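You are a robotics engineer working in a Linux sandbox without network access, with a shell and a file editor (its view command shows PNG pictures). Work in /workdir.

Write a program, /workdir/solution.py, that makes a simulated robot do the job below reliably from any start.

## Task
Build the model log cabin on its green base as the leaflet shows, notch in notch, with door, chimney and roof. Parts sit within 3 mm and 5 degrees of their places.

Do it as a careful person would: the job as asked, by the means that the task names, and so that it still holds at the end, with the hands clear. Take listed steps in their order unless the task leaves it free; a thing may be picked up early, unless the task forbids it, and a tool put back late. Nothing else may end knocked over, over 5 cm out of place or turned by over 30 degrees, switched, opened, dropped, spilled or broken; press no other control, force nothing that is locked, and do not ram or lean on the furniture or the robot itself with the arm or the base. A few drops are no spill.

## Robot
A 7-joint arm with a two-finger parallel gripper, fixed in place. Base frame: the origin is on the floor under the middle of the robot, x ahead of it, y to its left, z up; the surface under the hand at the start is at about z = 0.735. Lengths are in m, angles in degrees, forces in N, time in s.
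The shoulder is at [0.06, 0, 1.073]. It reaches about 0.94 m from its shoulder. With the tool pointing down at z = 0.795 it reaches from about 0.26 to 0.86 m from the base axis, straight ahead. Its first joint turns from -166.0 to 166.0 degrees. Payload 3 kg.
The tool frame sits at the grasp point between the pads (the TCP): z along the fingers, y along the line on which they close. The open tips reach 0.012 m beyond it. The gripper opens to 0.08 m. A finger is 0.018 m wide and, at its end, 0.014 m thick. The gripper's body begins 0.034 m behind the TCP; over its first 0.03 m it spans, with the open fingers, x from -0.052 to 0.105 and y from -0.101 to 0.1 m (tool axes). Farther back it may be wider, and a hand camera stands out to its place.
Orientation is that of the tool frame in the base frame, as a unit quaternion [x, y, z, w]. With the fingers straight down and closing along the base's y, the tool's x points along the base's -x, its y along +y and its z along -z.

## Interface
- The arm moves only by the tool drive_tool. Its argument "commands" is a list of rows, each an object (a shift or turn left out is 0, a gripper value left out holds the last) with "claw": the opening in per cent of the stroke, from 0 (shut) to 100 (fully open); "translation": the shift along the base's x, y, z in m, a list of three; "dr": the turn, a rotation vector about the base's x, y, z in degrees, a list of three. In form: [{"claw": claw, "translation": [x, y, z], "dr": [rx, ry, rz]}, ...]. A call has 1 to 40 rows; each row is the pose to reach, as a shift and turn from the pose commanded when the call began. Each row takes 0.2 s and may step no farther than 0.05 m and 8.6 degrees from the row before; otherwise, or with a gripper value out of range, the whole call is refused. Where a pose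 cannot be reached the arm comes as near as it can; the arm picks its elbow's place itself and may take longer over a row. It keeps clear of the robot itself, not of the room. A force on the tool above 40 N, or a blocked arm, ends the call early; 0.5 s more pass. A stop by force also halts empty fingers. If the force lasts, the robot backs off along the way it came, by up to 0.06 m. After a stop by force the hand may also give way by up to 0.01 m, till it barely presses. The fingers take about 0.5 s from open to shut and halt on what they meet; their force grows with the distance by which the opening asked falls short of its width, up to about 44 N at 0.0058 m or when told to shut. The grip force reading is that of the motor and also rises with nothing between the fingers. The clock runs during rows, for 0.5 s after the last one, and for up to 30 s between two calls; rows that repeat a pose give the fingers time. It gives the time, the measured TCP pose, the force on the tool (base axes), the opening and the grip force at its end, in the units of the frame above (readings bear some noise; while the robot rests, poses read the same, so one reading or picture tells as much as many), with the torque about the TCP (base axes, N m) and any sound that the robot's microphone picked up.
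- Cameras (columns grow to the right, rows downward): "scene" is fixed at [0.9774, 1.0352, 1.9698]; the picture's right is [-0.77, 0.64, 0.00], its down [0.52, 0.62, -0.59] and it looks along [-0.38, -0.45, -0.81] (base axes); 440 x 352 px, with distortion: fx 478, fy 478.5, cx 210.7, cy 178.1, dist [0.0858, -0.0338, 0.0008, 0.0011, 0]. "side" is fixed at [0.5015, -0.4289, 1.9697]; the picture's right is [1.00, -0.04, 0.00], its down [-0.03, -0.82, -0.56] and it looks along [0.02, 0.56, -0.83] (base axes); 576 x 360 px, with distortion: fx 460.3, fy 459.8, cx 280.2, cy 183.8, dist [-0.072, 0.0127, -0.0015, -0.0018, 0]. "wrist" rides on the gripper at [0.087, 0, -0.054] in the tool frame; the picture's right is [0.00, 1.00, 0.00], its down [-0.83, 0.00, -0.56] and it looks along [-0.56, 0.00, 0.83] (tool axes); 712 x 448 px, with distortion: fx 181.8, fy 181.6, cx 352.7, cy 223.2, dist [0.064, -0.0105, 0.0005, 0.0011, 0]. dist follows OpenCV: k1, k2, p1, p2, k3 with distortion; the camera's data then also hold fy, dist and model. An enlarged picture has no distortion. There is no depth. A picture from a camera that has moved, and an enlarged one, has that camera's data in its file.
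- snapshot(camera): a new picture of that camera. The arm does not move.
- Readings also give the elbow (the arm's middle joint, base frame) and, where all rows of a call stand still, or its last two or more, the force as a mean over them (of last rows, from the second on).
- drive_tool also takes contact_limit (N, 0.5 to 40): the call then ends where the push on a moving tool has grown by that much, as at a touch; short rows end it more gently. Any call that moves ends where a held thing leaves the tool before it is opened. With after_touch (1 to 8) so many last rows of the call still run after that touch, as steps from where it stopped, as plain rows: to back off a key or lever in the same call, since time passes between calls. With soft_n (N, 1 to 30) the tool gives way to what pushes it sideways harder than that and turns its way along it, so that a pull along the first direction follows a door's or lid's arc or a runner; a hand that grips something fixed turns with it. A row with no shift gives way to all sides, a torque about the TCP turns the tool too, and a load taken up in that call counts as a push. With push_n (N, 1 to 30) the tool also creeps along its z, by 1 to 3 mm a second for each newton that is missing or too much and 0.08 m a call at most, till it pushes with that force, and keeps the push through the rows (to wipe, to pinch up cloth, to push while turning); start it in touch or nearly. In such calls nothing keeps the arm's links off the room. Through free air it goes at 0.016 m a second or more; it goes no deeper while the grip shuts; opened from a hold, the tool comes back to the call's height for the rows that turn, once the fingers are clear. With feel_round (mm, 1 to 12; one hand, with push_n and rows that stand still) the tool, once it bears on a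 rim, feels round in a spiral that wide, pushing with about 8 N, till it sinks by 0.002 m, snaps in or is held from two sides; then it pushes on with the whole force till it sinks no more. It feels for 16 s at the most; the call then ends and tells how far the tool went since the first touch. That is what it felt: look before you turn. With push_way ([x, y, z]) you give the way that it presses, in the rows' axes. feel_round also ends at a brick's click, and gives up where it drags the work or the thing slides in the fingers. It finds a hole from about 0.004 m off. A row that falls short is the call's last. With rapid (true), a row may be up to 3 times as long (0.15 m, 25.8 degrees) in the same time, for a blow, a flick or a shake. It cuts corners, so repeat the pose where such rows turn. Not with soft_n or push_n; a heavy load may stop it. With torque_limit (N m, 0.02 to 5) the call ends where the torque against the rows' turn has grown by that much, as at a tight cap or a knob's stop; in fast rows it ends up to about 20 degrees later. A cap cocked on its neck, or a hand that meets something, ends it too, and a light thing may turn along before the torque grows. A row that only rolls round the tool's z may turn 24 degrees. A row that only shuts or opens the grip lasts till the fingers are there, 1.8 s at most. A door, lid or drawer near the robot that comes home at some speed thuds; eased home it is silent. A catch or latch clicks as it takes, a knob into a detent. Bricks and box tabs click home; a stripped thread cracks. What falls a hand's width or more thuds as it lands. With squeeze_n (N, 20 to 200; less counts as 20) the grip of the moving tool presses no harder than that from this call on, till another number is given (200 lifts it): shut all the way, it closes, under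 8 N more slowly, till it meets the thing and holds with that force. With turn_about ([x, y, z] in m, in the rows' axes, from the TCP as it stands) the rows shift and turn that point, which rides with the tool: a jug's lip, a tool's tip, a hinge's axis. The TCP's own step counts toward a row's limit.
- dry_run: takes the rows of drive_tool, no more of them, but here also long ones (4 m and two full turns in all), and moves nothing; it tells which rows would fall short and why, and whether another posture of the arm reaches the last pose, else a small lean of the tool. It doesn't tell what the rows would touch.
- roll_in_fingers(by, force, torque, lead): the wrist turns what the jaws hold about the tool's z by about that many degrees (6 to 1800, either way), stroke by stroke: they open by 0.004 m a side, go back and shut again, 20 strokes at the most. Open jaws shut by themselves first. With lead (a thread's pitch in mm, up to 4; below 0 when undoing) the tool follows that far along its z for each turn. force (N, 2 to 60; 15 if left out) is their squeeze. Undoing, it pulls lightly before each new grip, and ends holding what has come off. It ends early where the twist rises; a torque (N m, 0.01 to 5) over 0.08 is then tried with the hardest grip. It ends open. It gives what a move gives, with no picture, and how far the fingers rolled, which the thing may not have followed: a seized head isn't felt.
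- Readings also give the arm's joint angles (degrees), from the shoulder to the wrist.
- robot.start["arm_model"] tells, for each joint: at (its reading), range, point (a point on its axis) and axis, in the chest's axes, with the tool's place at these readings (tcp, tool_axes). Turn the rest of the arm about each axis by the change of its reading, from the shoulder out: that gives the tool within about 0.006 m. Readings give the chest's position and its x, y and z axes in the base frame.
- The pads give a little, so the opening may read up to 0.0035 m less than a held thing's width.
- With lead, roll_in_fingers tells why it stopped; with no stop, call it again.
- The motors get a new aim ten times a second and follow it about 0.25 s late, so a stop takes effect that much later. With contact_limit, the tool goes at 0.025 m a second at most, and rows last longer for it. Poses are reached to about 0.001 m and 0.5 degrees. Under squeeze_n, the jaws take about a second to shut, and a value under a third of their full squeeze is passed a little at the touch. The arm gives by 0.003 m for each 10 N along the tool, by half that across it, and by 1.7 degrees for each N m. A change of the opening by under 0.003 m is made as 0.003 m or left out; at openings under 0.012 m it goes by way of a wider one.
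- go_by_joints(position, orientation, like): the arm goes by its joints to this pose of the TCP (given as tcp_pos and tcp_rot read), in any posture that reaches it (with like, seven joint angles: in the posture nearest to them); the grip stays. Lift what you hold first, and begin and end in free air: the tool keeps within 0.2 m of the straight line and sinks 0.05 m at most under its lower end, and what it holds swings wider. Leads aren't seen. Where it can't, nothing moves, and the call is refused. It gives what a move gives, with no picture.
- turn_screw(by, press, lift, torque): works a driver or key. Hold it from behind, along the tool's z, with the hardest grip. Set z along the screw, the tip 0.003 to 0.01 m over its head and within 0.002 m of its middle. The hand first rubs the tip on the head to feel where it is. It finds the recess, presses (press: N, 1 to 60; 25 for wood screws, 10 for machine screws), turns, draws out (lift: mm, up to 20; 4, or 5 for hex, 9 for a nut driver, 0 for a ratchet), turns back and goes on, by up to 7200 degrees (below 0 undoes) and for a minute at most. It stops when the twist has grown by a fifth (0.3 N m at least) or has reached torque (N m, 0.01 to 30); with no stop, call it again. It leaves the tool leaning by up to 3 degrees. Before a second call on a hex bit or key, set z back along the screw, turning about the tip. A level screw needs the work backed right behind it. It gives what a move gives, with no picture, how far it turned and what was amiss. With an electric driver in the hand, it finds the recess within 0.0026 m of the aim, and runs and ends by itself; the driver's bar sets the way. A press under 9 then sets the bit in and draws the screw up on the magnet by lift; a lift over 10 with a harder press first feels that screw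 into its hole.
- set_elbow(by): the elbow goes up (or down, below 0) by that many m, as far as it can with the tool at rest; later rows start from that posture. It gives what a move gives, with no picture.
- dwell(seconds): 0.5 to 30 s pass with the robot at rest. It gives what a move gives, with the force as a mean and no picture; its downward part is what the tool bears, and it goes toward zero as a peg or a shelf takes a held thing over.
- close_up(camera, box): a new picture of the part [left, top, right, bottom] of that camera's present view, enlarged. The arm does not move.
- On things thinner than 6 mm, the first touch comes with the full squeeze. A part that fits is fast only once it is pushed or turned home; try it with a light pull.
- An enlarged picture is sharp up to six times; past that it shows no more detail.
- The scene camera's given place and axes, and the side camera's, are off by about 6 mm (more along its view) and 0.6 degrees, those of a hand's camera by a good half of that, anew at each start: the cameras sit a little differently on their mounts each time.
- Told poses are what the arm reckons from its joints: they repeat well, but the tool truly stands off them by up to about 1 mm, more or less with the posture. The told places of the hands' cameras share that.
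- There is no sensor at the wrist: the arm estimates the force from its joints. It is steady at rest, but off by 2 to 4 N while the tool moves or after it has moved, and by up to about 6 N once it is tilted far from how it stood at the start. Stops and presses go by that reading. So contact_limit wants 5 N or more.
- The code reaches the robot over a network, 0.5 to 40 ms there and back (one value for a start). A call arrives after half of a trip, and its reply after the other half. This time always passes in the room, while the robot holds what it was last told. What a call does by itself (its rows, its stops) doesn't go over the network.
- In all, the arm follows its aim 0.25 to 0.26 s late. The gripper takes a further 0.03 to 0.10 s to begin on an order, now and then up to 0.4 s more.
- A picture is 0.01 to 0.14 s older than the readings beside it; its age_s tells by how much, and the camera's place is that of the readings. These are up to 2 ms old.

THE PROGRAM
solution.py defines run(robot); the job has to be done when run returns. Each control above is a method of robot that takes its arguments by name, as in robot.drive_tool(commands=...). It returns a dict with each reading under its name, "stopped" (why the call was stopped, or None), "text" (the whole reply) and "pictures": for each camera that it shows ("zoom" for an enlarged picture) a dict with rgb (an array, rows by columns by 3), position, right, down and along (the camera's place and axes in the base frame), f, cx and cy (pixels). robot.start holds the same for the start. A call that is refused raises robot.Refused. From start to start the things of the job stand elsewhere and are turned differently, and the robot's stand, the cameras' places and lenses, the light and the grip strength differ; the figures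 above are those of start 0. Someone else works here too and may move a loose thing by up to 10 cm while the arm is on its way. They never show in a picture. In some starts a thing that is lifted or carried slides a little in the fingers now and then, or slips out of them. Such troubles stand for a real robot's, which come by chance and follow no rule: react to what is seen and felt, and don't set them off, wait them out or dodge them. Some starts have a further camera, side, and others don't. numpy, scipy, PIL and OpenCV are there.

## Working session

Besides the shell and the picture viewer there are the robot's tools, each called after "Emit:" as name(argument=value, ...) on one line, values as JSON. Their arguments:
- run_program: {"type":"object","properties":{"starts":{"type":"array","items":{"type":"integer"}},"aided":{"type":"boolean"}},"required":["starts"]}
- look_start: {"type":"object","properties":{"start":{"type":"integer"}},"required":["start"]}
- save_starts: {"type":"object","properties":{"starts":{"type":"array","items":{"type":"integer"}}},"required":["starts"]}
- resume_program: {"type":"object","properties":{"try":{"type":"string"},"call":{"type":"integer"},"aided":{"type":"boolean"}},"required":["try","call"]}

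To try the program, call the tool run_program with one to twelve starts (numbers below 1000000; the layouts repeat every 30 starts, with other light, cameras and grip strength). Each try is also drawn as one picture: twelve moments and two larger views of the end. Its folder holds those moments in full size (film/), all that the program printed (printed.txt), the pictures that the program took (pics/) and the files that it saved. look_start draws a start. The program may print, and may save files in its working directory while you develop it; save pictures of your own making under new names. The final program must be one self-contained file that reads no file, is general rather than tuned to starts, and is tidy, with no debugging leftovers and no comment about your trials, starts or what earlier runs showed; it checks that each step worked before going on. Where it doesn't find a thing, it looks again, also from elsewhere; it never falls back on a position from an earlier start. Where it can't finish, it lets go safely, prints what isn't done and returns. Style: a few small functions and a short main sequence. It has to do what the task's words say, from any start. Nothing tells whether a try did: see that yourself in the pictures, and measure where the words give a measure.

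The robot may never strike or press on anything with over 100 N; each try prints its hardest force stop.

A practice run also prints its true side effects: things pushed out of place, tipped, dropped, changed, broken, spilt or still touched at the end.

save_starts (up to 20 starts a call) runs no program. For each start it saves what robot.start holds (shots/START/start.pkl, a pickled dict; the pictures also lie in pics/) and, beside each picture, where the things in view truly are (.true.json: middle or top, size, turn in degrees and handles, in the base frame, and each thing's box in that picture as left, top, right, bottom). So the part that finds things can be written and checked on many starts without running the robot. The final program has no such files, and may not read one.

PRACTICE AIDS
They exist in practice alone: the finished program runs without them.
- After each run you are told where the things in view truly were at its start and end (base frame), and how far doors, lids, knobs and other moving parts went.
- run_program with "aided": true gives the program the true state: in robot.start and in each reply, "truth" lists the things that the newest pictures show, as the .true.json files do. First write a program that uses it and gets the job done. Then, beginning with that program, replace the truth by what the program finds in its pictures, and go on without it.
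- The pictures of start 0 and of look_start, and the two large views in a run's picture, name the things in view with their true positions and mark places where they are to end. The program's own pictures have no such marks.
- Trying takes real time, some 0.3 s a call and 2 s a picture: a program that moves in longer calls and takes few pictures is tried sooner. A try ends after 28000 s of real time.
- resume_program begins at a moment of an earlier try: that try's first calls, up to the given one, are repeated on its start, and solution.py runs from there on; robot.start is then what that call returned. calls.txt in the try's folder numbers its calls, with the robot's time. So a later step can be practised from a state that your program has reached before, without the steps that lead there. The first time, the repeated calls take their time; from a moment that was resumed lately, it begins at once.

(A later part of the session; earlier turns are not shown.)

```bash
cd /workdir && cat src/g_job.py
```

```text
# ---------------------------------------------------------------- Finding the things

def yaw_of(T):
    return np.degrees(np.arctan2(T[1, 0], T[0, 0]))


def patch(frame, middle, half, top=0):
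    """The corners of a patch of the table, given in mm."""
    return apply(frame @ shift(*middle), block((-half[0], half[0]), (-half[1], half[1]), (TABLE, top)))


def base_candidates(arm, view, ground, half):
    found = search(view, ground, half, [(BASE, [pose(z=yaw) for yaw in range(0, 360, 3)], 3)])
    return [T for _, _, T in found]


def find_base(arm):
    """Finds the base in the scene camera, or else in a sweep of the hand, and checks it from above."""
    level = pose((0, 0, SURFACE - TABLE * MM))
    arm.move(pose((0, 0, max(0, level[2, 3] + HIGH - arm.T[2, 3]))) @ arm.T)
    height, width = arm.robot.start["pictures"]["scene"]["rgb"].shape[:2]
    scene = View(arm.robot.close_up(camera="scene", box=[0, 0, width - 1, height - 1])["pictures"]["zoom"])
    places = [T @ shift(y=-90) @ CROSSWISE for T in base_candidates(arm, scene, level @ shift(x=400), (0.5, 0.8))]
    for place in places + [level @ pose(z=heading) @ shift(x=450) for heading in (45, 0, -45, 90, -90)]:
        with contextlib.suppress(Trouble):
            overlook(arm, Site(level), place[:3, 3], HIGH, yaw_of(place))
            view = arm.look(patch(place, (90, 0), (250, 300)))
            guesses = base_candidates(arm, view, place @ shift(x=90), (0.22, 0.25))
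            score, base = match(BASE, guesses or [place], view, (), [6], (0.05, 0.05, 0.02, 1e-4, 1e-4, 0.5))
            if score > 0.3:
                return base
    raise Trouble("the base is not in sight")


def survey_views(arm, site, y=-90, turned=90):
    """Views of the whole table in patches, each with its middle and its half sizes."""
    views = []
    for x, wide in ((-340, 280), (350, 280), (0, 170)):
        overlook(arm, site, (site.base @ shift(x, y))[:3, 3], HIGH, yaw_of(site.base) + turned)
        for middle, half in (((x, -110), (wide, 145)), ((x, 120), (280, 150))):
            view = arm.look(patch(site.base, middle, np.add(half, 25), 60 if x or middle[1] < 0 else 260))
            views.append((view, middle, half))
    return views


def find_fixtures(site, views):
    """Finds the mat and the leaflet."""
    poses = [pose(z=yaw) for yaw in np.arange(-24, 25, 1.5)]
    found = search(views[-1], site.base @ shift(0, 170, TABLE), (0.25, 0.12), [(LEAFLET, poses, 8)])
    fits = [fit(LEAFLET, T, views, 6 * MM, slack=LEVEL) for _, _, T in found]
    leaflet = max(fits, key=lambda T: likeness(LEAFLET, T, views), default=None)
    if leaflet is None or likeness(LEAFLET, leaflet, views) < 0.3:
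        raise Trouble("the leaflet is not in sight")
    mat = fit(MAT, site.base @ shift(12, -49, TABLE), views, 12 * MM, [(BASE, site.base)], LEVEL)
    site.fixtures = [(MAT, mat), (EASEL, leaflet)]


def feel_base(arm, site):
    """Touches the base with the fingertips. Gives how much higher it is than it looked."""
    touch = site.base @ shift(z=12) @ pose(y=180, z=90)
    arm.open(0)
    travel(arm, site, shift(z=20) @ touch)
    if not arm.reach(shift(z=-18) @ touch, stride=0.002, contact_limit=6):
        raise Trouble("the base was not felt")
    rise = pose((0, 0, (arm.T - touch)[2, 3]))
    arm.move(shift(z=HOVER) @ arm.T)
    return rise


def set_up(arm):
    """Finds the base, calibrates the hand camera on it and finds everything else."""
    site = Site(find_base(arm))
    patches = survey_views(arm, site)
    views = [view for view, _, _ in patches]
    find_fixtures(site, views)
    close = []
    for yaw in (0, 180, 90):
        travel(arm, site, site.base @ shift(13, -30, 170) @ pose(y=180, z=yaw) @ shift(x=-30))
        close.append(arm.look(apply(site.base, BASE.corners)))
    arm.mount, site.base = calibrate(site.base, views + close)
    rise = feel_base(arm, site)
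    arm.mount, site = arm.mount @ inv(close[0].T) @ rise @ close[0].T, Site(rise @ site.base)
    for view in views:
        view.T = rise @ view.T
    find_fixtures(site, views)
    for found in patches[:-1]:
        site.study(*found)
    confirm(arm, site)
    return site


def survey(arm, site, attempt):
    """Searches the whole table anew, at each attempt from elsewhere."""
    patches = survey_views(arm, site, *[(-90, 90), (-40, 0), (-40, 180)][attempt % 3])
    site.forget(lambda part: True)
    for found in patches[:-1]:
        site.study(*found)
    confirm(arm, site)
    if site.missing():
        look_around(arm, site, site.base[:3, 3], turned=90 * attempt)


def look_around(arm, site, point, half=150, turned=0):
    """Looks closely at the table round a point, and replaces what was known of the parts there."""
    heading = np.degrees(np.arctan2(*(point - arm.shoulder)[1::-1]))
    middle = apply(inv(site.base), point)[:2] / MM
    overlook(arm, site, (site.base @ shift(*middle))[:3, 3], 0.11 + half * MM, heading + turned)
    view = arm.look(patch(site.base, middle, (half + 70, half + 70), 40))
    site.forget(lambda part: np.all(abs(apply(inv(site.base) @ part[1], part[0].middle)[:2] / MM - middle) < half - 10)
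                and likeness(*part, [view], site.fixed) < 0.5)
    site.study(view, middle, (half, half))
    if norm(middle) < half:
        site.weed()
        site.study_cabin(view)


def confirm(arm, site):
    """Takes a closer look at the parts that were seen only poorly."""
    visited = []
    for _ in range(8):
        places = [part[1][:3, 3] for score, part in site.sightings if score < 0.52 and site.holds(part)]
        places = [place for place in places if all(norm(place - other) > 0.04 for other in visited)]
        if not places:
            break
        visited.append(places[0])
        site.forget(lambda part: norm(part[1][:3, 3] - places[0]) < 0.02)
        with contextlib.suppress(Trouble):
            look_around(arm, site, places[0], 60)
    site.weed()


# ---------------------------------------------------------------- Building

def sight(arm, site, part):
    """Measures a loose part from where the hand is. Gives the part."""
    shape, T = part
    view = arm.look(apply(T, shape.corners))
    score, seen = measure(shape, alike(shape, T), view, site.things(part))
    log("sight", shape, score, seen, view)
    site.forget(lambda other: other is part)
    if score < 0.4:
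        raise Trouble(f"the {NAMES[shape]} is not where it was")
    return site.note(score + 0.3, shape, seen)


def measure_load(arm, view):
    """Measures how the part lies in the fingers."""
    shape, held = arm.load
    score, T = measure(shape, [arm.T @ held], view, ())
    log("load", shape, score, T, view, inv(arm.T) @ T @ inv(held))
    if score < 0.3:
        raise Trouble(f"the {NAMES[shape]} does not show in the fingers")
    arm.load = shape, inv(arm.T) @ T


def measure_cabin(site, view, parts):
    """Measures where the cabin stands, in a view that these parts hide some of."""
    score, base = match(cabin(site.built), [site.base], view, parts, [2], STEADY)
    log("base", BASE, score, base, view, inv(site.base) @ base)
    if score > 0.25:
        site.base = base


def take(arm, site, plan, seat):
    """Picks up a part, after a look at it from just above."""
    shape = plan.part[0]
    for _ in range(3):
        arm.open(plan.gap)
        travel(arm, site, plan.tool @ shift(z=-HOVER))
        part = sight(arm, site, plan.part)
        if near(part[1], plan.part[1], 2, 2):
            break
        plan = choose_part(arm, site, [part], seat)
        if not plan:
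            raise Trouble(f"the {NAMES[shape]} cannot be gripped as it lies")
        if near(arm.T, plan.tool @ shift(z=-HOVER), 10, 8):
            arm.open(plan.gap)
            break
    else:
        raise Trouble(f"the {NAMES[shape]} does not stay put")
    tool = part[1] @ inv(plan.part[1]) @ plan.tool
    log("take", shape, plan.cost, tool, None, plan.grip)
    arm.move(tool @ shift(z=-35))
    arm.move(tool, contact_limit=8)
    site.forget(lambda other: other is part)
    site.origin = tool
    arm.grip(shape, inv(plan.grip), plan.width)
    arm.move(shift(z=LIFT) @ arm.T)
    measure_load(arm, arm.look(apply(arm.T @ arm.load[1], shape.corners)))


def line_up(arm, site, goal):
    """Brings the part in the hand just over a pose (in the cabin's frame), by sight of both.
    Gives the tool's pose that puts it there and the gap with which to let go."""
    shape = arm.load[0]
    travel(arm, site, shift(z=25) @ site.base @ goal @ inv(arm.load[1]))
    for _ in range(4):
        view = arm.look(np.vstack([apply(arm.T @ arm.load[1], shape.corners), apply(site.base, BASE.corners)]))
        measure_load(arm, view)
        measure_cabin(site, view, [(shape, arm.T @ arm.load[1])])
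        tool, gap = site.base @ goal @ inv(arm.load[1]), release_gap(arm, site, site.base @ goal)
        if not gap:
            raise Trouble(f"the fingers have no room to set the {NAMES[shape]} down")
        steady = near(arm.T, shift(z=25) @ tool, 3, 5 if shape in LOGS else 2)
        arm.move(shift(z=25) @ tool)
        if steady:
            return tool, gap
    raise Trouble(f"the {NAMES[shape]} does not hold still in the fingers")


def set_down(arm, site, seat):
    """Lowers the part in the hand into the seat, or else on to the mat, lets it go and looks where it lies."""
    shape, goal = arm.load[0], inv(site.base) @ choose_goal(arm, site, seat)
    tool, gap = line_up(arm, site, goal)
    stopped = arm.reach(shift(z=6) @ tool, contact_limit=7) or arm.reach(shift(z=0.5) @ tool, stride=0.002, contact_limit=6)
    log("down", shape, stopped, arm.T @ arm.load[1], None, inv(tool) @ arm.T)
    if (arm.T - tool)[2, 3] > 3 * MM:
        raise Trouble(f"the {NAMES[shape]} does not go down")
    arm.release(gap)
    arm.move(arm.T @ shift(z=-HOVER))
    view = arm.look(np.vstack([apply(site.base @ goal, shape.corners), apply(site.base, BASE.corners)]))
    measure_cabin(site, view, [(shape, site.base @ goal)])
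    score, T = measure(shape, alike(shape, site.base @ goal), view, site.fixed)
    log("seated", shape, score, T, view, inv(site.base @ goal) @ T)
    if score < 0.4:
        raise Trouble(f"the {NAMES[shape]} is not where it was let go")
    site.note(score + 0.3, shape, T)


def put_back(arm, site):
    """Lowers the part in the hand by feel to where it was taken from, and lets it go."""
    travel(arm, site, shift(z=LIFT) @ site.origin)
    arm.reach(site.origin, stride=0.004, contact_limit=6)
    arm.release(arm.width + LEAVING[0])


def recover(arm, site, place):
    """Backs off after a failed step, at every other one puts the part back, and looks at the place or under the hand."""
    arm.reach(arm.T)
    if arm.load:
        arm.reach(shift(z=LIFT if arm.T[2, 3] < site.floor + 0.25 else 0) @ arm.T)
        if site.setbacks % 2 == 0:
            put_back(arm, site)
    if not arm.load:
        point = arm.T[:3, 3] if place is None else place
        if arm.T[2, 3] < site.floor + 0.2:
            arm.open(min(arm.gap + 8, 80))
            arm.reach(arm.T @ shift(z=-HOVER))
        look_around(arm, site, point, 150 if place is None else 80)
        confirm(arm, site)


def in_the_way(site, shape, seat):
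    """The loose parts that lie on the base, or that the hand could no longer get at once this seat is filled."""
    return [part for part in site.loose if site.on_base(part) and part[0] is not shape
            or hemmed_in(site, part, [*site.fixed, (shape, site.base @ seat)]) and not hemmed_in(site, part, site.fixed)]


def neighbours(site, part):
    """The loose parts of other kinds that lie within the hand's span of a part, the nearest first."""
    outline = cKDTree(apply(part[1], part[0].point))
    gaps = [(outline.query(apply(other[1], other[0].point))[0].min(), other) for other in site.loose if other[0] is not part[0]]
    return [other for gap, other in sorted(gaps, key=lambda found: found[0]) if gap < 0.11]


def choose_move(arm, site, shape, seat, attempt):
    """The plan to take a part that is in the way, else one for the seat, else one that may hem that in."""
    wanted = site.parts(shape)
    first, last = in_the_way(site, shape, seat) if attempt < 3 else [], neighbours(site, wanted[0]) if site.setbacks else []
    for parts in [*[[part] for part in first], wanted, *[[part] for part in last]]:
        if plan := choose_part(arm, site, parts, seat if parts[0][0] is shape else None):
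            return plan
    raise Trouble(f"no {NAMES[shape]} can be gripped", wanted[attempt % len(wanted)][1][:3, 3])


def advance(arm, site, shape, seat, attempt):
    """Makes one move toward filling a seat: clears a part out of the way, or brings one nearer to the seat."""
    if not arm.load:
        if not site.parts(shape) or attempt % 5 == 4:
            survey(arm, site, attempt)
        if not site.parts(shape):
            raise Trouble(f"no {NAMES[shape]} is in sight")
        plan = choose_move(arm, site, shape, seat, attempt)
        take(arm, site, plan, seat if plan.part[0] is shape else None)
    set_down(arm, site, seat if arm.load[0] is shape else None)


def build_in(arm, site, step):
    """Works at one of the leaflet's steps till its part is seen in its seat."""
    shape, seat = STEPS[step]
    site.setbacks = 0
    for attempt in range(14):
        try:
            advance(arm, site, shape, seat, attempt)
        except Trouble as trouble:
            print(f"Trying again: {trouble}")
            site.setbacks += 1
            with contextlib.suppress(Trouble):
                recover(arm, site, trouble.place)
        if any(site.fills(part, seat) for part in site.parts(shape)):
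            site.built += (step,)
            return site.forget(lambda part: site.fills(part, seat))
    raise Trouble(f"the {NAMES[shape]} could not be seated")


def inspect(arm, site):
    """Looks at the cabin from two sides. Parts that no longer show in their seats count as not built."""
    views = []
    for turned in (50, 130):
        overlook(arm, site, (site.base @ pose(z=turned) @ shift(x=-60))[:3, 3], 0.2, yaw_of(site.base) + turned)
        views.append(arm.look(apply(site.base, cabin(site.built).corners)))
    measure_cabin(site, views[0], [])
    for step in site.built:
        shape, T = STEPS[step][0], site.base @ STEPS[step][1]
        others = [thing for thing in site.fixed if not (thing[0] is shape and near(thing[1], T, 1, 1))]
        count = sum(len(view.visible(shape, T, others)) for view in views)
        seen = fit(shape, T, views, 1.5 * MM, others)
        log(f"inspect{step} {count} {likeness(shape, T, views, others):.2f}", shape, likeness(shape, seen, views, others), seen, views[step % 2], inv(T) @ seen)


def build(arm, site):
    while site.to_do:
        build_in(arm, site, site.to_do[0])
    inspect(arm, site)


def withdraw(arm, site):
    """Puts back what the hand still holds and lifts the hand clear."""
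    with contextlib.suppress(Trouble):
        if arm.load:
            put_back(arm, site)
    with contextlib.suppress(Trouble):
        arm.reach(arm.T @ shift(z=-HOVER))


def run(robot):
    arm, site = Arm(robot), None
    try:
        site = set_up(arm)
        log("setup", BASE, 0, site.base, None, arm.mount, site)
        build(arm, site)
    except Trouble as trouble:
        print(f"Not done: {trouble}")
    withdraw(arm, site)
```

```bash
cd /workdir && cat src/a_geom.py src/b_kit.py
```

```text
"""Builds the model log cabin.

Every thing is known as a solid model. The hand camera finds the models by their edges and colours. Each part
is then gripped in a way that is free of collisions at both ends, measured in the hand over its place,
lowered by feel, let go and checked.
"""
import collections
import contextlib
import functools
import itertools

import cv2
import numpy as np
from scipy.spatial import ConvexHull, cKDTree
from scipy.spatial.transform import Rotation

MM = 0.001
inv = np.linalg.inv
norm = np.linalg.norm


# ---------------------------------------------------------------- Poses and solids

def pose(at=(0, 0, 0), x=0.0, y=0.0, z=0.0):
    """A 4x4 pose: turned about x, then y, then z (degrees), and put at a point."""
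    T = np.eye(4)
    T[:3, :3] = Rotation.from_euler("xyz", [x, y, z], degrees=True).as_matrix()
    T[:3, 3] = at
    return T


def shift(x=0.0, y=0.0, z=0.0):
    """A shift in mm, as a pose."""
    T = np.eye(4)
    T[:3, 3] = x * MM, y * MM, z * MM
    return T


def nudge(step):
    """The pose of a shift and a rotation vector (radians)."""
    T = np.eye(4)
    T[:3, :3] = cv2.Rodrigues(np.asarray(step[3:6], float))[0]
    T[:3, 3] = step[:3]
    return T


def turn(A, B):
    """The rotation vector (degrees, base axes) that leads from one pose to another."""
    return Rotation.from_matrix(B[:3, :3] @ A[:3, :3].T).as_rotvec(degrees=True)


def near(A, B, distance, angle):
    """Whether two poses agree within so many mm and degrees."""
    return norm((A - B)[:3, 3]) < distance * MM and norm(turn(A, B)) < angle


def apply(T, points):
    return points @ T[:3, :3].T + T[:3, 3]


def unit(v):
    return v / np.maximum(norm(v, axis=-1, keepdims=True), 1e-12)


def block(x, y, z):
    """The corners of a box given by its spans in mm."""
    return np.array(list(itertools.product(x, y, z))) * MM


def bevelled(x, y, z, width, height):
    """A box whose edges at the second z are bevelled."""
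    narrow = [np.add(span, (width, -width)) for span in (x, y)]
    return np.vstack([block(x, y, (z[0], z[1] - height * np.sign(z[1] - z[0]))), block(*narrow, z[1:])])


def slab(outline, thickness):
    """An outline of (x, z) in mm, drawn out along y."""
    return np.array([(x, y, z) for x, z in outline for y in (-thickness / 2, thickness / 2)]) * MM


def rod(x, radius, z):
    """A round piece along x, cut flat to the span z."""
    lo, hi = np.arcsin(np.clip(np.array(z) / radius, -1, 1))
    angles = np.linspace(lo, hi, 1 + round((hi - lo) / np.pi * 12))
    return np.array([(end, side * radius * np.cos(a), radius * np.sin(a))
                     for end in x for side in (-1, 1) for a in angles]) * MM


def notched(half, radius, notch, width, cut, rest=(-99, 99)):
    """A log along x with notches at +-notch, where only the span of z named by cut is left."""
    ends = [-half, -notch - width / 2, -notch + width / 2, notch - width / 2, notch + width / 2, half]
    return [rod(ends[i:i + 2], radius, cut if i % 2 else rest) for i in range(5)]


def moved(T, solids):
    return [apply(T, corners) for corners in solids]


def mirrored(*solids):
    """The solids and their copies half a turn about z."""
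    return [*solids, *moved(pose(z=180), solids)]


class Shape:
    """A union of convex solids, given as lists of corner points under the names of their paints."""

    def __init__(self, **paints):
        self.paints, self.planes, samples, names = paints, [], [], []
        for name, solids in paints.items():
            hulls = [ConvexHull(corners) for corners in solids]
            planes = [np.unique(h.equations.round(7), axis=0) for h in hulls]
            samples.append(self.bare(np.vstack([self.edge_samples(h) for h in hulls]), planes))
            names += [name] * len(samples[-1])
            self.planes += planes
        self.point, self.tangent, self.n1, self.n2 = np.vstack(samples).transpose(1, 0, 2)
        self.paint = np.array([list(PAINTS).index(name) for name in names])
        self.sharp = np.sum(self.n1 * self.n2, axis=1) < 0.9
        self.inner = self.point - 3 * MM * unit(self.n1 + self.n2)
        self.corners = np.vstack([corners for solids in paints.values() for corners in solids])
        self.low, self.high = self.corners.min(0), self.corners.max(0)
        self.middle, self.radius = (self.low + self.high) / 2, norm(self.high - self.low) / 2

    @staticmethod
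    def edge_samples(hull):
        """Rows of (point, tangent, the two faces' normals) along the edges of a hull."""
        rows = []
        for i, (triangle, neighbours) in enumerate(zip(hull.simplices, hull.neighbors)):
            for k, j in enumerate(neighbours):
                n1, n2 = hull.equations[[i, j], :3]
                a, b = hull.points[np.delete(triangle, k)]
                if i < j and n1 @ n2 < 0.9999:
                    count = int(norm(b - a) / (2.5 * MM)) + 1
                    along = a + (b - a) * (np.arange(count)[:, None] + 0.5) / count
                    rows.append(np.stack(np.broadcast_arrays(along, unit(b - a), n1, n2), axis=1))
        return np.vstack(rows)

    def bare(self, edges, planes):
        """The samples that are still edges, outer or inner ones, when the solids are joined."""
        point, _, n1, n2 = edges.transpose(1, 0, 2)
        out, side = 0.2 * MM * unit(n1 + n2), 0.2 * MM * unit(n1 - n2)
        first, second, both = (self.distance(point + probe, planes) > 0
                               for probe in (0.35 * out + side, 0.35 * out - side, 2 * out))
        edges[~first, 2] *= -1
        edges[~second, 3] *= -1
        return edges[first & second | (first ^ second) & ~both]

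    def distance(self, points, planes=None):
        """About how far points (in the shape's frame) lie outside it; below 0 inside."""
        return np.min([(points @ p[:, :3].T + p[:, 3]).max(-1) for p in planes or self.planes], axis=0)

    def hides(self, points, eye):
        """Which points (in the shape's frame) it hides from the eye."""
        hidden = np.zeros(len(points), bool)
        for p in self.planes:
            outside = points @ p[:, :3].T + p[:, 3] + 0.15 * MM
            slope = (eye - points) @ p[:, :3].T + 1e-12
            cut = -outside / slope
            hidden |= np.where(slope < 0, cut, 0).max(1).clip(0) < np.where(slope > 0, cut, 1).min(1).clip(None, 1)
        return hidden

    def outline(self, eye):
        """Indices of the edge samples that show from the eye (in the shape's frame)."""
        facing1, facing2 = (np.sum(n * (eye - self.point), axis=1) > 0 for n in (self.n1, self.n2))
        index = np.flatnonzero((facing1 ^ facing2) | (facing1 & self.sharp))
        return index[~self.hides(self.point[index], eye)]


def touches(a, A, b, B, margin):
    """Whether shape a at pose A comes within the margin of shape b at pose B."""
    if norm(apply(A, a.middle) - apply(B, b.middle)) > a.radius + b.radius + margin:
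        return False
    for one, other, T in ((a, b, inv(B) @ A), (b, a, inv(A) @ B)):
        points = apply(T, one.point)
        points = points[np.all((points > other.low - margin) & (points < other.high + margin), axis=1)]
        if len(points) and other.distance(points).min() < margin:
            return True
    return False


def resting(shape, T):
    """The shape turned as by T, with its middle over the origin and its lowest point at z = 0."""
    return pose(-np.r_[apply(T, shape.middle)[:2], apply(T, shape.corners)[:, 2].min()]) @ T


# How well a Lab colour suits each paint: 0 or less not at all, 1 or more fully.
PAINTS = {
    "log": lambda L, a, b: np.minimum((a - 4) / 10, (b - 0.6 * a) / 6),
    "red": lambda L, a, b: np.minimum((a - 10) / 10, (1.3 * a - b) / 6),
    "green": lambda L, a, b: (-a - 3) / 6,
    "pale": lambda L, a, b: (b - 2) / 8,
    "grey": lambda L, a, b: (24 - np.hypot(a, b)) / 10,
    "paper": lambda L, a, b: (28 - np.hypot(a, b)) / 8,
    "any": lambda L, a, b: np.ones_like(a),
}


# ---------------------------------------------------------------- The kit (mm)

def socket(x, y, height):
    """A rim with a lead-in round an opening of the given half sizes."""
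    def wall(inner, length):
        outline = [(0, 0), (4.3, 0), (4.3, height), (1.5, height), (0, height - 1.5)]
        return slab([(inner + u, z) for u, z in outline], 2 * length + 8.6)
    return mirrored(wall(x, y), apply(pose(z=90), wall(y, x)))


@functools.cache
def fingers(gap):
    """The fingers in the tool's frame, opened by that many mm."""
    g = gap / 2
    return Shape(any=mirrored(
        block((-9, 9), (g, g + 14), (-5.6, 12)), block((-10.5, 10.5), (g + 13, g + 26), (-34, -22)),
        np.vstack([block((-9, 9), (g + 8, g + 15), [-5.6]), block((-10.5, 10.5), (g + 17, g + 26), [-22])])))


PALM = Shape(any=[np.vstack([block((-19, 19), (-101, 101), [-33]), block((-24, 24), (-106, 106), [-43]),
                             block((-34, 34), (-106, 106), (-75, -107))]),
                  block((-56, -29), (-17, 17), (-87, -42)), block((-48, 48), (-48, 48), (-170, -105))])
CAMERA = Shape(any=[block((70, 118), (-20, 20), (-90, -45)), block((30, 80), (-10, 10), (-107, -68))])
BASE = Shape(
    green=[bevelled((-105.3, 132.4), (-92, 92), (-18, 0), 1.6, 3.5)],
    log=mirrored(*moved(shift(x=60) @ pose(z=90), notched(75, 12, 45, 25.3, (0, 6), (0, 99)))),
    grey=moved(shift(y=-67.1), socket(20.5, 4.5, 10)) + moved(shift(x=107.2), socket(15.5, 18.5, 12)))
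MAT = Shape(grey=[block((-438, 438), (-148, 148), (0, 9)), *moved(shift(-392.5, 101.5, 9), socket(20.5, 4.5, 10))])
TABLE_TOP = Shape(any=[block((-605, 605), (-200, 500), (-9, 200))])
LEAFLET = Shape(paper=moved(shift(z=9) @ pose(x=-30), [block((-210, 210), (0, 1), (0, 297))]))
EASEL = Shape(any=moved(pose(z=90), [slab([(-10, 0), (147, 272), (155, 272), (200, 0)], 430)]))
LONG = Shape(log=notched(90, 12, 60, 25.4, (-6, 6)))
SHORT = Shape(log=notched(75, 12, 45, 25.4, (-6, 6)))
RIDGE = Shape(log=notched(85, 7.9, 60, 15.3, (-4.1, 4.1)))
GABLE = Shape(
    log=notched(83, 11.8, 45, 25.4, (-6, 99)),
    pale=mirrored(slab([(8.6, 5), (75.3, 5), (75.3, 14.3), (8.6, 51.2)], 14.5),
                  slab([(75.3, 5), (83, 5), (83, 19.7), (77.8, 19.7), (75.3, 14.3)], 14.5),
                  block((0, 8.6), (-7.25, 7.25), (5, 43.3))),
    any=[block((-9, 9), (-7.5, 7.5), (18.3, 36.6))])
PANEL = Shape(
    green=[block((-82.5, 82.5), (-35, 35), (0, 4.8))],
    log=[bevelled((-70, 70), (-6, 6), (4.8, 17.8), 2, 2)],
    any=mirrored(bevelled((41, 51), (-20, 20), (0, -6.2), 2.5, 3)))
DOOR = Shape(red=[block((-20, 20), (-4, 4), (0, 58))], any=[block((-10.3, 10.3), (-4.3, 4.3), (35.8, 50.2))])
CHIMNEY = Shape(grey=[block((-15, 15), (-18, 18), (0, 121.6)), block((-17, 17), (-20, 20), (121.6, 129))],
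                any=[block((-9, 9), (-12, 12), (128, 129.2))])

NAMES = {LONG: "long log", SHORT: "short log", RIDGE: "ridge pole", GABLE: "gable", PANEL: "roof panel",
         DOOR: "door", CHIMNEY: "chimney"}
LOGS = LONG, SHORT, RIDGE
UPRIGHT, CROSSWISE = np.eye(4), pose(z=90)
SURFACE, HIGH = 0.735, 0.37
TABLE = -27
COURSE = 12.3
HOVER, LIFT = 60, 40

# The leaflet's steps: each part with its seat, measured from the middle of the cabin on top of the base.
STEPS = [
    *[(LONG, shift(y=45 * side, z=course * COURSE)) if course % 2 else
      (SHORT, shift(x=60 * side, z=course * COURSE) @ CROSSWISE) for course in range(1, 6) for side in (1, -1)],
    (CHIMNEY, shift(x=107.2)), (DOOR, shift(y=-67.1)),
    *[(GABLE, shift(x=60 * side, z=6 * COURSE) @ CROSSWISE) for side in (1, -1)],
    (RIDGE, shift(z=6 * COURSE + 47.4)),
    *[(PANEL, pose(z=side) @ shift(y=-44.2, z=6 * COURSE + 31.5) @ pose(x=28.95)) for side in (180, 0)]]


@functools.cache
def cabin(steps):
    """The base with the parts of these steps, as one shape."""
    paints = collections.defaultdict(list)
    for shape, seat in [(BASE, UPRIGHT), *[STEPS[step] for step in steps]]:
        for name, solids in shape.paints.items():
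            paints[name] += moved(seat, solids)
    return Shape(**paints)


def log_pinches(width, *offsets):
    return [(shift(x=x * side) @ pose(x=roll), width, x / 65)
            for x in offsets for side in (1, -1)[:1 + bool(x)] for roll in range(0, 180, 5)]


def end_pinches(x):
    """Pinches of a log's end piece, with one finger in the notch."""
    return [(pose(x=roll) @ shift(x=x * side, z=11.7) @ CROSSWISE, 17.3, 3) for side in (1, -1) for roll in (0, 180)]


# Where each part can be pinched: the middle between the pads, with y as the line of closing, the width
# and how unsure the hold is.
PINCHES = {
    LONG: log_pinches(23, 0, 18, 36.6, 46, 75, 83) + end_pinches(81.35),
    SHORT: log_pinches(23, 0, 20, 31, 68) + end_pinches(66.35),
    RIDGE: log_pinches(15, 0, 20, 38, 50, 79),
    GABLE: [(shift(x=x, z=31 - abs(x) / 6), 14.5, abs(x) / 65) for x in (0, 20, -20, 36, -36, 46, -46)]
    + [(shift(x * side, y, top / 2 - 5.9) @ pose(x=90), top + 11.8, 1 + x / 130 + abs(y) / 6)
       for x, top in ((8.6, 51.2), (78, 19.7)) for side in (1, -1) for y in (0, 3, -3)],
    PANEL: [(shift(x=x, z=15), 12, abs(x) / 65) for x in (0, 25, -25, 50, -50)],
    DOOR: [(shift(y=y, z=48) @ CROSSWISE, 40, abs(y) / 65) for y in (0, 4, -4, 9.5, -9.5)]
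    + [(shift(x=x, z=48), 8, 1) for x in (10, -10)],
    CHIMNEY: [(shift(z=z) @ way, width, (105 - z) / 65)
              for z in (105, 65) for way, width in ((UPRIGHT, 36), (CROSSWISE, 30))]}

# How far the tool may lean from upright to take or set a part, in degrees.
LEANS = {shape: 42 if shape in LOGS else 62 for shape in NAMES} | {GABLE: 92}

# The ways in which parts can rest on the table, the best to set them down in first.
RESTS = {shape: [UPRIGHT] for shape in NAMES} | {
    DOOR: [UPRIGHT, pose(x=90), pose(y=90)], CHIMNEY: [UPRIGHT, pose(x=90), pose(y=90)],
    GABLE: [pose(y=90), pose(x=96), UPRIGHT]}
```

```bash
cd /workdir && cat src/c_view.py src/d_kin.py
```

```text
# ---------------------------------------------------------------- Seeing

def edge_tensor(lab):
    """For each pixel the squared colour gradient, as a vector of twice its angle."""
    gx, gy = (cv2.Scharr(lab, cv2.CV_32F, dx, 1 - dx) / 32 for dx in (1, 0))
    return np.dstack([(gx * gx - gy * gy).sum(2), 2 * (gx * gy).sum(2)])


def paint_fits(lab):
    return np.clip([suits(*np.moveaxis(lab, -1, 0)) for suits in PAINTS.values()], 0, 1)


def sample(image, pixels):
    pixels = pixels.astype(np.float32)
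    return cv2.remap(image, pixels[..., 0], pixels[..., 1], cv2.INTER_CUBIC, borderMode=cv2.BORDER_REPLICATE)


def camera_pose(picture):
    T = np.eye(4)
    T[:3] = np.column_stack([picture[key] for key in ("right", "down", "along", "position")])
    return T


class View:
    """An enlarged (so undistorted) picture, with its camera's pose and the things that hide others in it."""

    def __init__(self, picture, mount=np.eye(4), screens=()):
        self.f, self.centre = picture["f"], np.array([picture["cx"], picture["cy"]])
        self.T, self.screens = camera_pose(picture) @ mount, list(screens)
        self.lab = cv2.cvtColor(cv2.GaussianBlur(np.float32(picture["rgb"]) / 255, (0, 0), 0.9), cv2.COLOR_RGB2Lab)
        self.tensor = edge_tensor(self.lab)

    def project(self, points):
        """Pixels and depths of points."""
        local = (points - self.T[:3, 3]) @ self.T[:3, :3]
        depth = np.maximum(local[..., 2:], 1e-3)
        return self.centre + self.f * local[..., :2] / depth, depth[..., 0]

    def holds(self, points):
        pixels = self.project(points)[0]
        return np.all((pixels > 3) & (pixels < np.array(self.lab.shape[1::-1]) - 4), axis=-1)

    def grain(self, T):
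        """The size of a pixel at a pose."""
        return self.project(T[:3, 3])[1] / self.f

    def visible(self, shape, T, others=()):
        """Indices of the shape's edge samples that this view would show if it stood at T."""
        index = shape.outline(apply(inv(T), self.T[:3, 3]))
        index = index[self.holds(apply(T, shape.point[index]))]
        for screen, at in [*self.screens, *others]:
            back = inv(at)
            index = index[~screen.hides(apply(back @ T, shape.point[index]), apply(back, self.T[:3, 3]))]
        return index

    def edges_near(self, points, tangents, reach):
        """Searches across model edges. Gives each one's direction of search in space, and the
        offsets (m) and strengths (0 to 1) of the picture's edges that run alike."""
        pixels, depth = self.project(points)
        along = unit(self.project(points + MM * tangents)[0] - pixels)
        normal = np.column_stack([-along[:, 1], along[:, 0]])
        count = int(min(reach * self.f / np.median(depth), 80)) + 4
        steps = np.arange(-count, count + 1)
        found = sample(self.tensor, pixels[:, None] + steps[:, None] * normal[:, None])
        nx, ny = normal.T[..., None]
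        energy = found[..., 0] * (nx * nx - ny * ny) + found[..., 1] * 2 * nx * ny
        profile = np.sqrt(np.maximum(3 * energy - 2 * norm(found, axis=2), 0))
        before, peak, after = profile[:, :-2], profile[:, 1:-1], profile[:, 2:]
        strength = np.where((peak > before) & (peak >= after), peak ** 2 / (peak ** 2 + 1.5 ** 2), 0)
        offset = steps[1:-1] + np.clip((after - before) / np.maximum(2 * (2 * peak - before - after), 1e-6), -1, 1)
        best = np.argsort(-strength, axis=1)[:, :6]
        slant = -np.sum(normal * (pixels - self.centre), axis=1) / self.f
        across = np.column_stack([normal, slant]) @ self.T[:3, :3].T
        size = norm(across, axis=1, keepdims=True)
        offset = np.take_along_axis(offset, best, 1) * depth[:, None] / self.f / size
        return across / size, offset, np.take_along_axis(strength, best, 1)

    def support(self, shape, T, index):
        """How well the picture bears out each of these edge samples, from 0 to 1."""
        blur = max(0.35 * MM, self.grain(T))
        _, offset, strength = self.edges_near(apply(T, shape.point[index]), shape.tangent[index] @ T[:3, :3].T, 3 * blur)
        return np.max(strength * np.exp(-0.5 * (offset / blur) ** 2), axis=1)


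def levers(T, points, directions):
    """How far points go along their directions for a small step of the frame T."""
    directions = directions @ T[:3, :3]
    return np.hstack([directions, np.cross(apply(inv(T), points), directions)])


def best_step(rows, blur, slack, so_far):
    """The step that lays edge samples on the picture edges near them. rows: (levers, offsets, strengths)
    for each view. slack: how freely each of the step's values may go beyond the steps so far."""
    jacobian, offset, strength = (np.vstack(column) for column in zip(*rows))
    hold, step = np.diag((2 * blur / np.array(slack)) ** 2), np.zeros(len(slack))
    for _ in range(8):
        miss = offset - (jacobian @ step)[:, None]
        weight = strength * np.exp(-0.5 * (miss / blur) ** 2)
        weight /= weight.sum(1, keepdims=True) + 0.15
        step += np.linalg.solve((jacobian.T * weight.sum(1)) @ jacobian + hold,
                                jacobian.T @ (weight * miss).sum(1) - hold @ (so_far + step))
    return step


def blurs(doubt, grain):
    """Ever finer tolerances, from the doubt about a pose down to a pixel."""
    return np.geomspace(doubt, grain, 2 + max(0, round(np.log2(doubt / grain))))


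# How freely a fit may shift along and turn about the base's axes.
FREE = (0.02, 0.02, 0.02, 0.5, 0.5, 0.5)
LYING = (0.02, 0.02, 0.0005, 0.1, 0.1, 0.5)
STEADY = (0.02, 0.02, 0.002, 1e-4, 1e-4, 0.1)
LEVEL = (0.05, 0.05, 1e-6, 1e-6, 1e-6, 0.5)


def fit(shape, T, views, doubt=4 * MM, others=(), slack=FREE):
    """Moves a shape from about T till its edges lie on those in the pictures."""
    total, pivot = np.zeros(6), pose(apply(T, shape.middle))
    shown = [(view, index) for view in views if len(index := view.visible(shape, T, others))]
    for blur in blurs(doubt, max(0.25 * MM, np.mean([view.grain(T) for view in views]))) if shown else ():
        rows = []
        for view, index in shown:
            points = apply(T, shape.point[index])
            across, *edges = view.edges_near(points, shape.tangent[index] @ T[:3, :3].T, 2.5 * blur)
            rows.append((levers(pivot, points, across), *edges))
        step = best_step(rows, blur, slack, total)
        T, total = pivot @ nudge(step) @ inv(pivot) @ T, total + step
    return T


def fit_roll(log, T, view, rolls):
    """Turns a log about its axis, by one of the rolls, till the creases in its notches lie on edges in the picture."""
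    def merit(roll):
        index = view.visible(log, T @ pose(x=roll))
        index = index[abs(log.tangent[index, 0]) < 0.5]
        if len(index) < 10:
            return 0
        found, crease = view.support(log, T @ pose(x=roll), index), abs(log.tangent[index, 1]) > 0.999
        return found[crease].sum() / (crease.sum() + 10) + found.mean() - min(abs(roll), 20) / 400
    return T @ pose(x=max(rolls, key=merit))


def balance(tangents):
    """Weights that let the few edges across a thing count about as much as the many along it."""
    weights = np.sum((tangents @ tangents.T) ** 8, axis=1) ** -0.7
    return weights / weights.sum()


def likeness(shape, T, views, others=()):
    """How well the pictures bear out the edges and paints of a shape at T, from 0 to 1."""
    total, count = 0.0, 20
    for view in views:
        index = view.visible(shape, T, others)
        if len(index) > 10:
            edges = balance(shape.tangent[index]) @ view.support(shape, T, index)
            colours = paint_fits(sample(view.lab, view.project(apply(T, shape.inner[index]))[0][None])[0])
            total += len(index) * edges * colours[shape.paint[index], np.arange(len(index))].mean()
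            count += len(index)
    return total / count


def search(view, ground, half, wanted):
    """Slides the outlines of shapes over the picture, rectified to a patch of ground with these half sizes.
    wanted: (shape, its poses at the patch's origin, how many to find). Gives (score, shape, pose) for each."""
    cell = 2.5 * MM
    rim = int(max(norm(apply(T, shape.corners)[:, :2], axis=1).max() for shape, poses, _ in wanted for T in poses) / cell) + 2
    nx, ny = (int(h / cell) for h in half)
    xs, ys = (np.arange(-2 * (n + rim), 2 * (n + rim)) * cell / 2 - cell / 4 for n in (nx, ny))

    @functools.cache
    def level(height):
        points = apply(ground, np.dstack([*np.meshgrid(xs, ys), np.full((len(ys), len(xs)), height * MM)]))
        lab = sample(view.lab, view.project(points)[0])
        tensor = edge_tensor(lab)
        tensor = cv2.GaussianBlur(tensor / (norm(tensor, axis=2, keepdims=True) + 3 ** 2), (0, 0), 1.5)
        inside = view.holds(points)
        return [cv2.resize(m * inside, None, fx=0.5, fy=0.5, interpolation=cv2.INTER_AREA)
                for m in (tensor[..., 0], tensor[..., 1], *paint_fits(lab))]

    def window(point, channel):
        i, j = np.round(point[:2] / cell).astype(int) + rim
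        return level(6 * round(point[2] / (6 * MM)))[channel][j:j + 2 * ny, i:i + 2 * nx]

    found = []
    for shape, poses, count in wanted:
        best, which = np.zeros((2, 2 * ny, 2 * nx), np.float32)
        for k, T in enumerate(poses):
            index, weights = plan_outline(shape, tuple(T[2, :3].round(3)))
            tangents = shape.tangent[index] @ T[:3, :3].T
            angles = 2 * np.arctan2(tangents[:, 1], tangents[:, 0])
            edges, colours = np.zeros((2, *best.shape), np.float32)
            for point, angle, weight in zip(apply(T, shape.point[index]), angles, weights):
                cv2.scaleAdd(window(point, 0), -weight * np.cos(angle), edges, edges)
                cv2.scaleAdd(window(point, 1), -weight * np.sin(angle), edges, edges)
            for point, paint in zip(apply(T, shape.inner[index[::3]]), shape.paint[index[::3]]):
                colours += window(point, 2 + paint)
            score = edges * (colours / len(index[::3])) ** 2
            which[score > best] = k
            np.maximum(best, score, out=best)
        peaks = np.argwhere((best == cv2.dilate(best, np.ones((15, 15)))) & (best > 0.05))
        for j, i in sorted(peaks, key=lambda peak: -best[tuple(peak)])[:count]:
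            found.append((best[j, i], shape, ground @ pose(((i - nx) * cell, (j - ny) * cell, 0)) @ poses[int(which[j, i])]))
    return found


@functools.cache
def plan_outline(shape, up):
    """Some sixty edge samples that show when a shape is seen from far above, and their weights."""
    index = shape.outline(10 * np.array(up) + 0.01)
    index = index[(abs(shape.tangent[index] @ up) < 0.7) & (shape.point[index] @ up < 0.135)]
    index = np.random.default_rng(0).permutation(index)[:90]
    flat = shape.tangent[index] - np.outer(shape.tangent[index] @ up, up)
    return index, balance(unit(flat))


def calibrate(base, views):
    """Finds how the hand camera truly sits on its mount, from views of the base with the hand turned
    different ways. Gives the correction and the base's pose. Their heights share an unknown error."""
    total, mount = np.zeros(12), np.eye(4)
    for blur in [6 * MM, *blurs(6 * MM, 0.4 * MM)]:
        rows = []
        for view in views:
            index = view.visible(BASE, base)
            points = apply(base, BASE.point[index])
            across, *edges = view.edges_near(points, BASE.tangent[index] @ base[:3, :3].T, 2.5 * blur)
            rows.append((np.hstack([levers(base, points, across), -levers(view.T, points, across)]), *edges))
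        step = best_step(rows, blur, (0.05, 0.05, 0.05, 1e-4, 1e-4, 0.5, 0.005, 0.005, 0.005, 0.02, 0.02, 0.02), total)
        base, mount, total = base @ nudge(step[:6]), mount @ nudge(step[6:]), total + step
        for view in views:
            view.T = view.T @ nudge(step[6:])
    return mount, base


# ---------------------------------------------------------------- Moving

class Trouble(Exception):
    """A step did not work as planned. The place, if there is one, is worth a look."""

    def __init__(self, text, place=None):
        super().__init__(text)
        self.place = place


class Kinematics:
    """The arm's joints as the robot describes them at the start."""

    def __init__(self, start):
        model = start["arm_model"]
        self.zero, self.limits = np.radians(model["at"]), np.radians(model["range"]) + [0.06, -0.06]
        self.limits[3] = 0.6, self.limits[3, 1] + 0.04
        self.points = np.array(model["point"]) + start["chest position"]
        self.axes = unit(np.array(model["axis"]))
        self.tool = pose(np.array(model["tcp"]) + start["chest position"])
        self.tool[:3, :3] = Rotation.from_matrix(np.transpose(model["tool_axes"])).as_matrix()
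        self.shoulder = self.points[0]
        self.span = norm(np.diff(self.points[[1, 3, 4]], axis=0), axis=1).sum() + 0.088

    def forward(self, joints):
        """The tool's pose, and a point on and the direction of each joint's axis."""
        T, points, axes = np.eye(4), [], []
        for point, axis, angle in zip(self.points, self.axes, joints - self.zero):
            points.append(apply(T, point))
            axes.append(T[:3, :3] @ axis)
            T[:3, :3] = T[:3, :3] @ cv2.Rodrigues(axis * angle)[0]
            T[:3, 3] += points[-1] - apply(T, point)
        return T @ self.tool, np.array(points), np.array(axes)

    def bearings(self, T):
        """About where the first and the last joint stand for tool poses."""
        heading = np.arctan2(T[..., 1, 3] - self.shoulder[1], T[..., 0, 3] - self.shoulder[0])
        lowest = self.limits[6].mean() - np.pi
        return heading, (heading - np.arctan2(-T[..., 0, 1], T[..., 1, 1]) - lowest) % (2 * np.pi) + lowest

    def solve(self, goal, joints=None):
        """Joint angles with the elbow up (or near those given) that put the tool at a pose, or None."""
        if joints is None:
            heading, twist = self.bearings(goal)
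            joints = np.array([heading, 0.4, 0, 1.9, 0, 0.8, twist])
        for count in range(30):
            T, points, axes = self.forward(joints)
            miss = np.r_[goal[:3, 3] - T[:3, 3], 0.3 * cv2.Rodrigues(goal[:3, :3] @ T[:3, :3].T)[0][:, 0]]
            if norm(miss) < 0.3 * MM and count > 3:
                return joints
            J = np.hstack([np.cross(axes, T[:3, 3] - points), 0.3 * axes]).T
            back = J.T @ inv(J @ J.T + 1e-5 * np.eye(6))
            ease = -joints * [0, 0, 0.5, 0, 0.1, 0, 0] * (count < 12)
            step = back @ (miss - J @ ease) + ease
            joints = np.clip(joints + step / max(1, abs(step).max() / 0.4), *self.limits.T)
        return None


class Arm(Kinematics):
    """The robot's controls, with the last readings."""

    def __init__(self, robot):
        super().__init__(robot.start)
        self.robot, self.mount, self.load, self.width = robot, np.eye(4), None, 0
        self.read(robot.start)
        self.lens = robot.start["pictures"]["wrist"]
        self.eye = inv(self.T) @ camera_pose(self.lens)

    def read(self, reply):
        self.T = pose(reply["tcp_pos"])
        self.T[:3, :3] = Rotation.from_quat(reply["tcp_rot"]).as_matrix()
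        self.joints, self.gap = np.radians(reply["joint angles"]), reply["finger_gap"] / MM
        return reply["stopped"]

    def call(self, control, **arguments):
        """Runs a control. Gives the reason if it was stopped."""
        try:
            stopped = self.read(control(**arguments))
        except self.robot.Refused as refusal:
            raise Trouble(f"the robot refused a move: {refusal}") from None
        if self.load and (self.gap < self.width - 5 or "left the tool" in (stopped or "")):
            shape, self.load = self.load[0], None
            raise Trouble(f"the {NAMES[shape]} slipped out of the fingers")
        return stopped

    def reach(self, goal, stride=0.03, **options):
        """Goes straight toward a pose. Gives the reason if it was stopped."""
        way, spin = (goal - self.T)[:3, 3], turn(self.T, goal)
        count = int(max(norm(way) / stride, norm(spin) / 6)) + 1
        rows = [{"translation": (way * k / count).tolist(), "dr": (spin * k / count).tolist()}
                for k in [*range(1, count + 1), count]]
        return self.call(self.robot.drive_tool, commands=rows, **options)

    def move(self, goal, **options):
        """Goes straight to a pose."""
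        stopped = self.reach(goal, **options)
        if stopped or not near(self.T, goal, 3, 2):
            raise Trouble(stopped or "the arm fell short")

    def swing(self, joints):
        """Goes by the joints."""
        goal = self.forward(joints)[0]
        stopped = self.call(self.robot.go_by_joints, position=goal[:3, 3].tolist(), like=np.degrees(joints).tolist(),
                            orientation=Rotation.from_matrix(goal[:3, :3]).as_quat().tolist())
        if stopped:
            raise Trouble(stopped)

    def open(self, gap):
        """Drives the fingers to a gap in mm."""
        if abs(gap - self.gap) > 1:
            self.call(self.robot.drive_tool, commands=[{"claw": min(gap / 0.8, 100)}])

    def grip(self, shape, held, width):
        """Shuts the fingers on a part of that width."""
        self.open(0)
        if abs(self.gap - width) > 3:
            raise Trouble(f"the fingers missed the {NAMES[shape]}")
        self.load, self.width = (shape, held), width

    def release(self, gap):
        self.load = None
        self.open(gap)

    def look(self, points):
        """An enlarged view of the points, from the hand."""
        lens = self.lens
        local = apply(inv(self.T @ self.eye @ self.mount), points)
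        flat = np.clip(local[:, :2] / np.maximum(local[:, 2:], 0.01), -1.8, 1.8)
        pixels = flat * lens["f"] * (1 + lens["dist"][0] * np.sum(flat ** 2, axis=1, keepdims=True))
        pixels, size = pixels + (lens["cx"], lens["cy"]), np.array(lens["rgb"].shape[1::-1])
        box = np.r_[np.clip(pixels.min(0) - 12, 0, size - 40), np.clip(pixels.max(0) + 12, 39, size - 1)]
        picture = self.robot.close_up(camera="wrist", box=box.astype(int).tolist())["pictures"]["zoom"]
        return View(picture, self.mount, [(fingers(round(self.gap)), self.T), (PALM, self.T @ shift(z=-2))])
```

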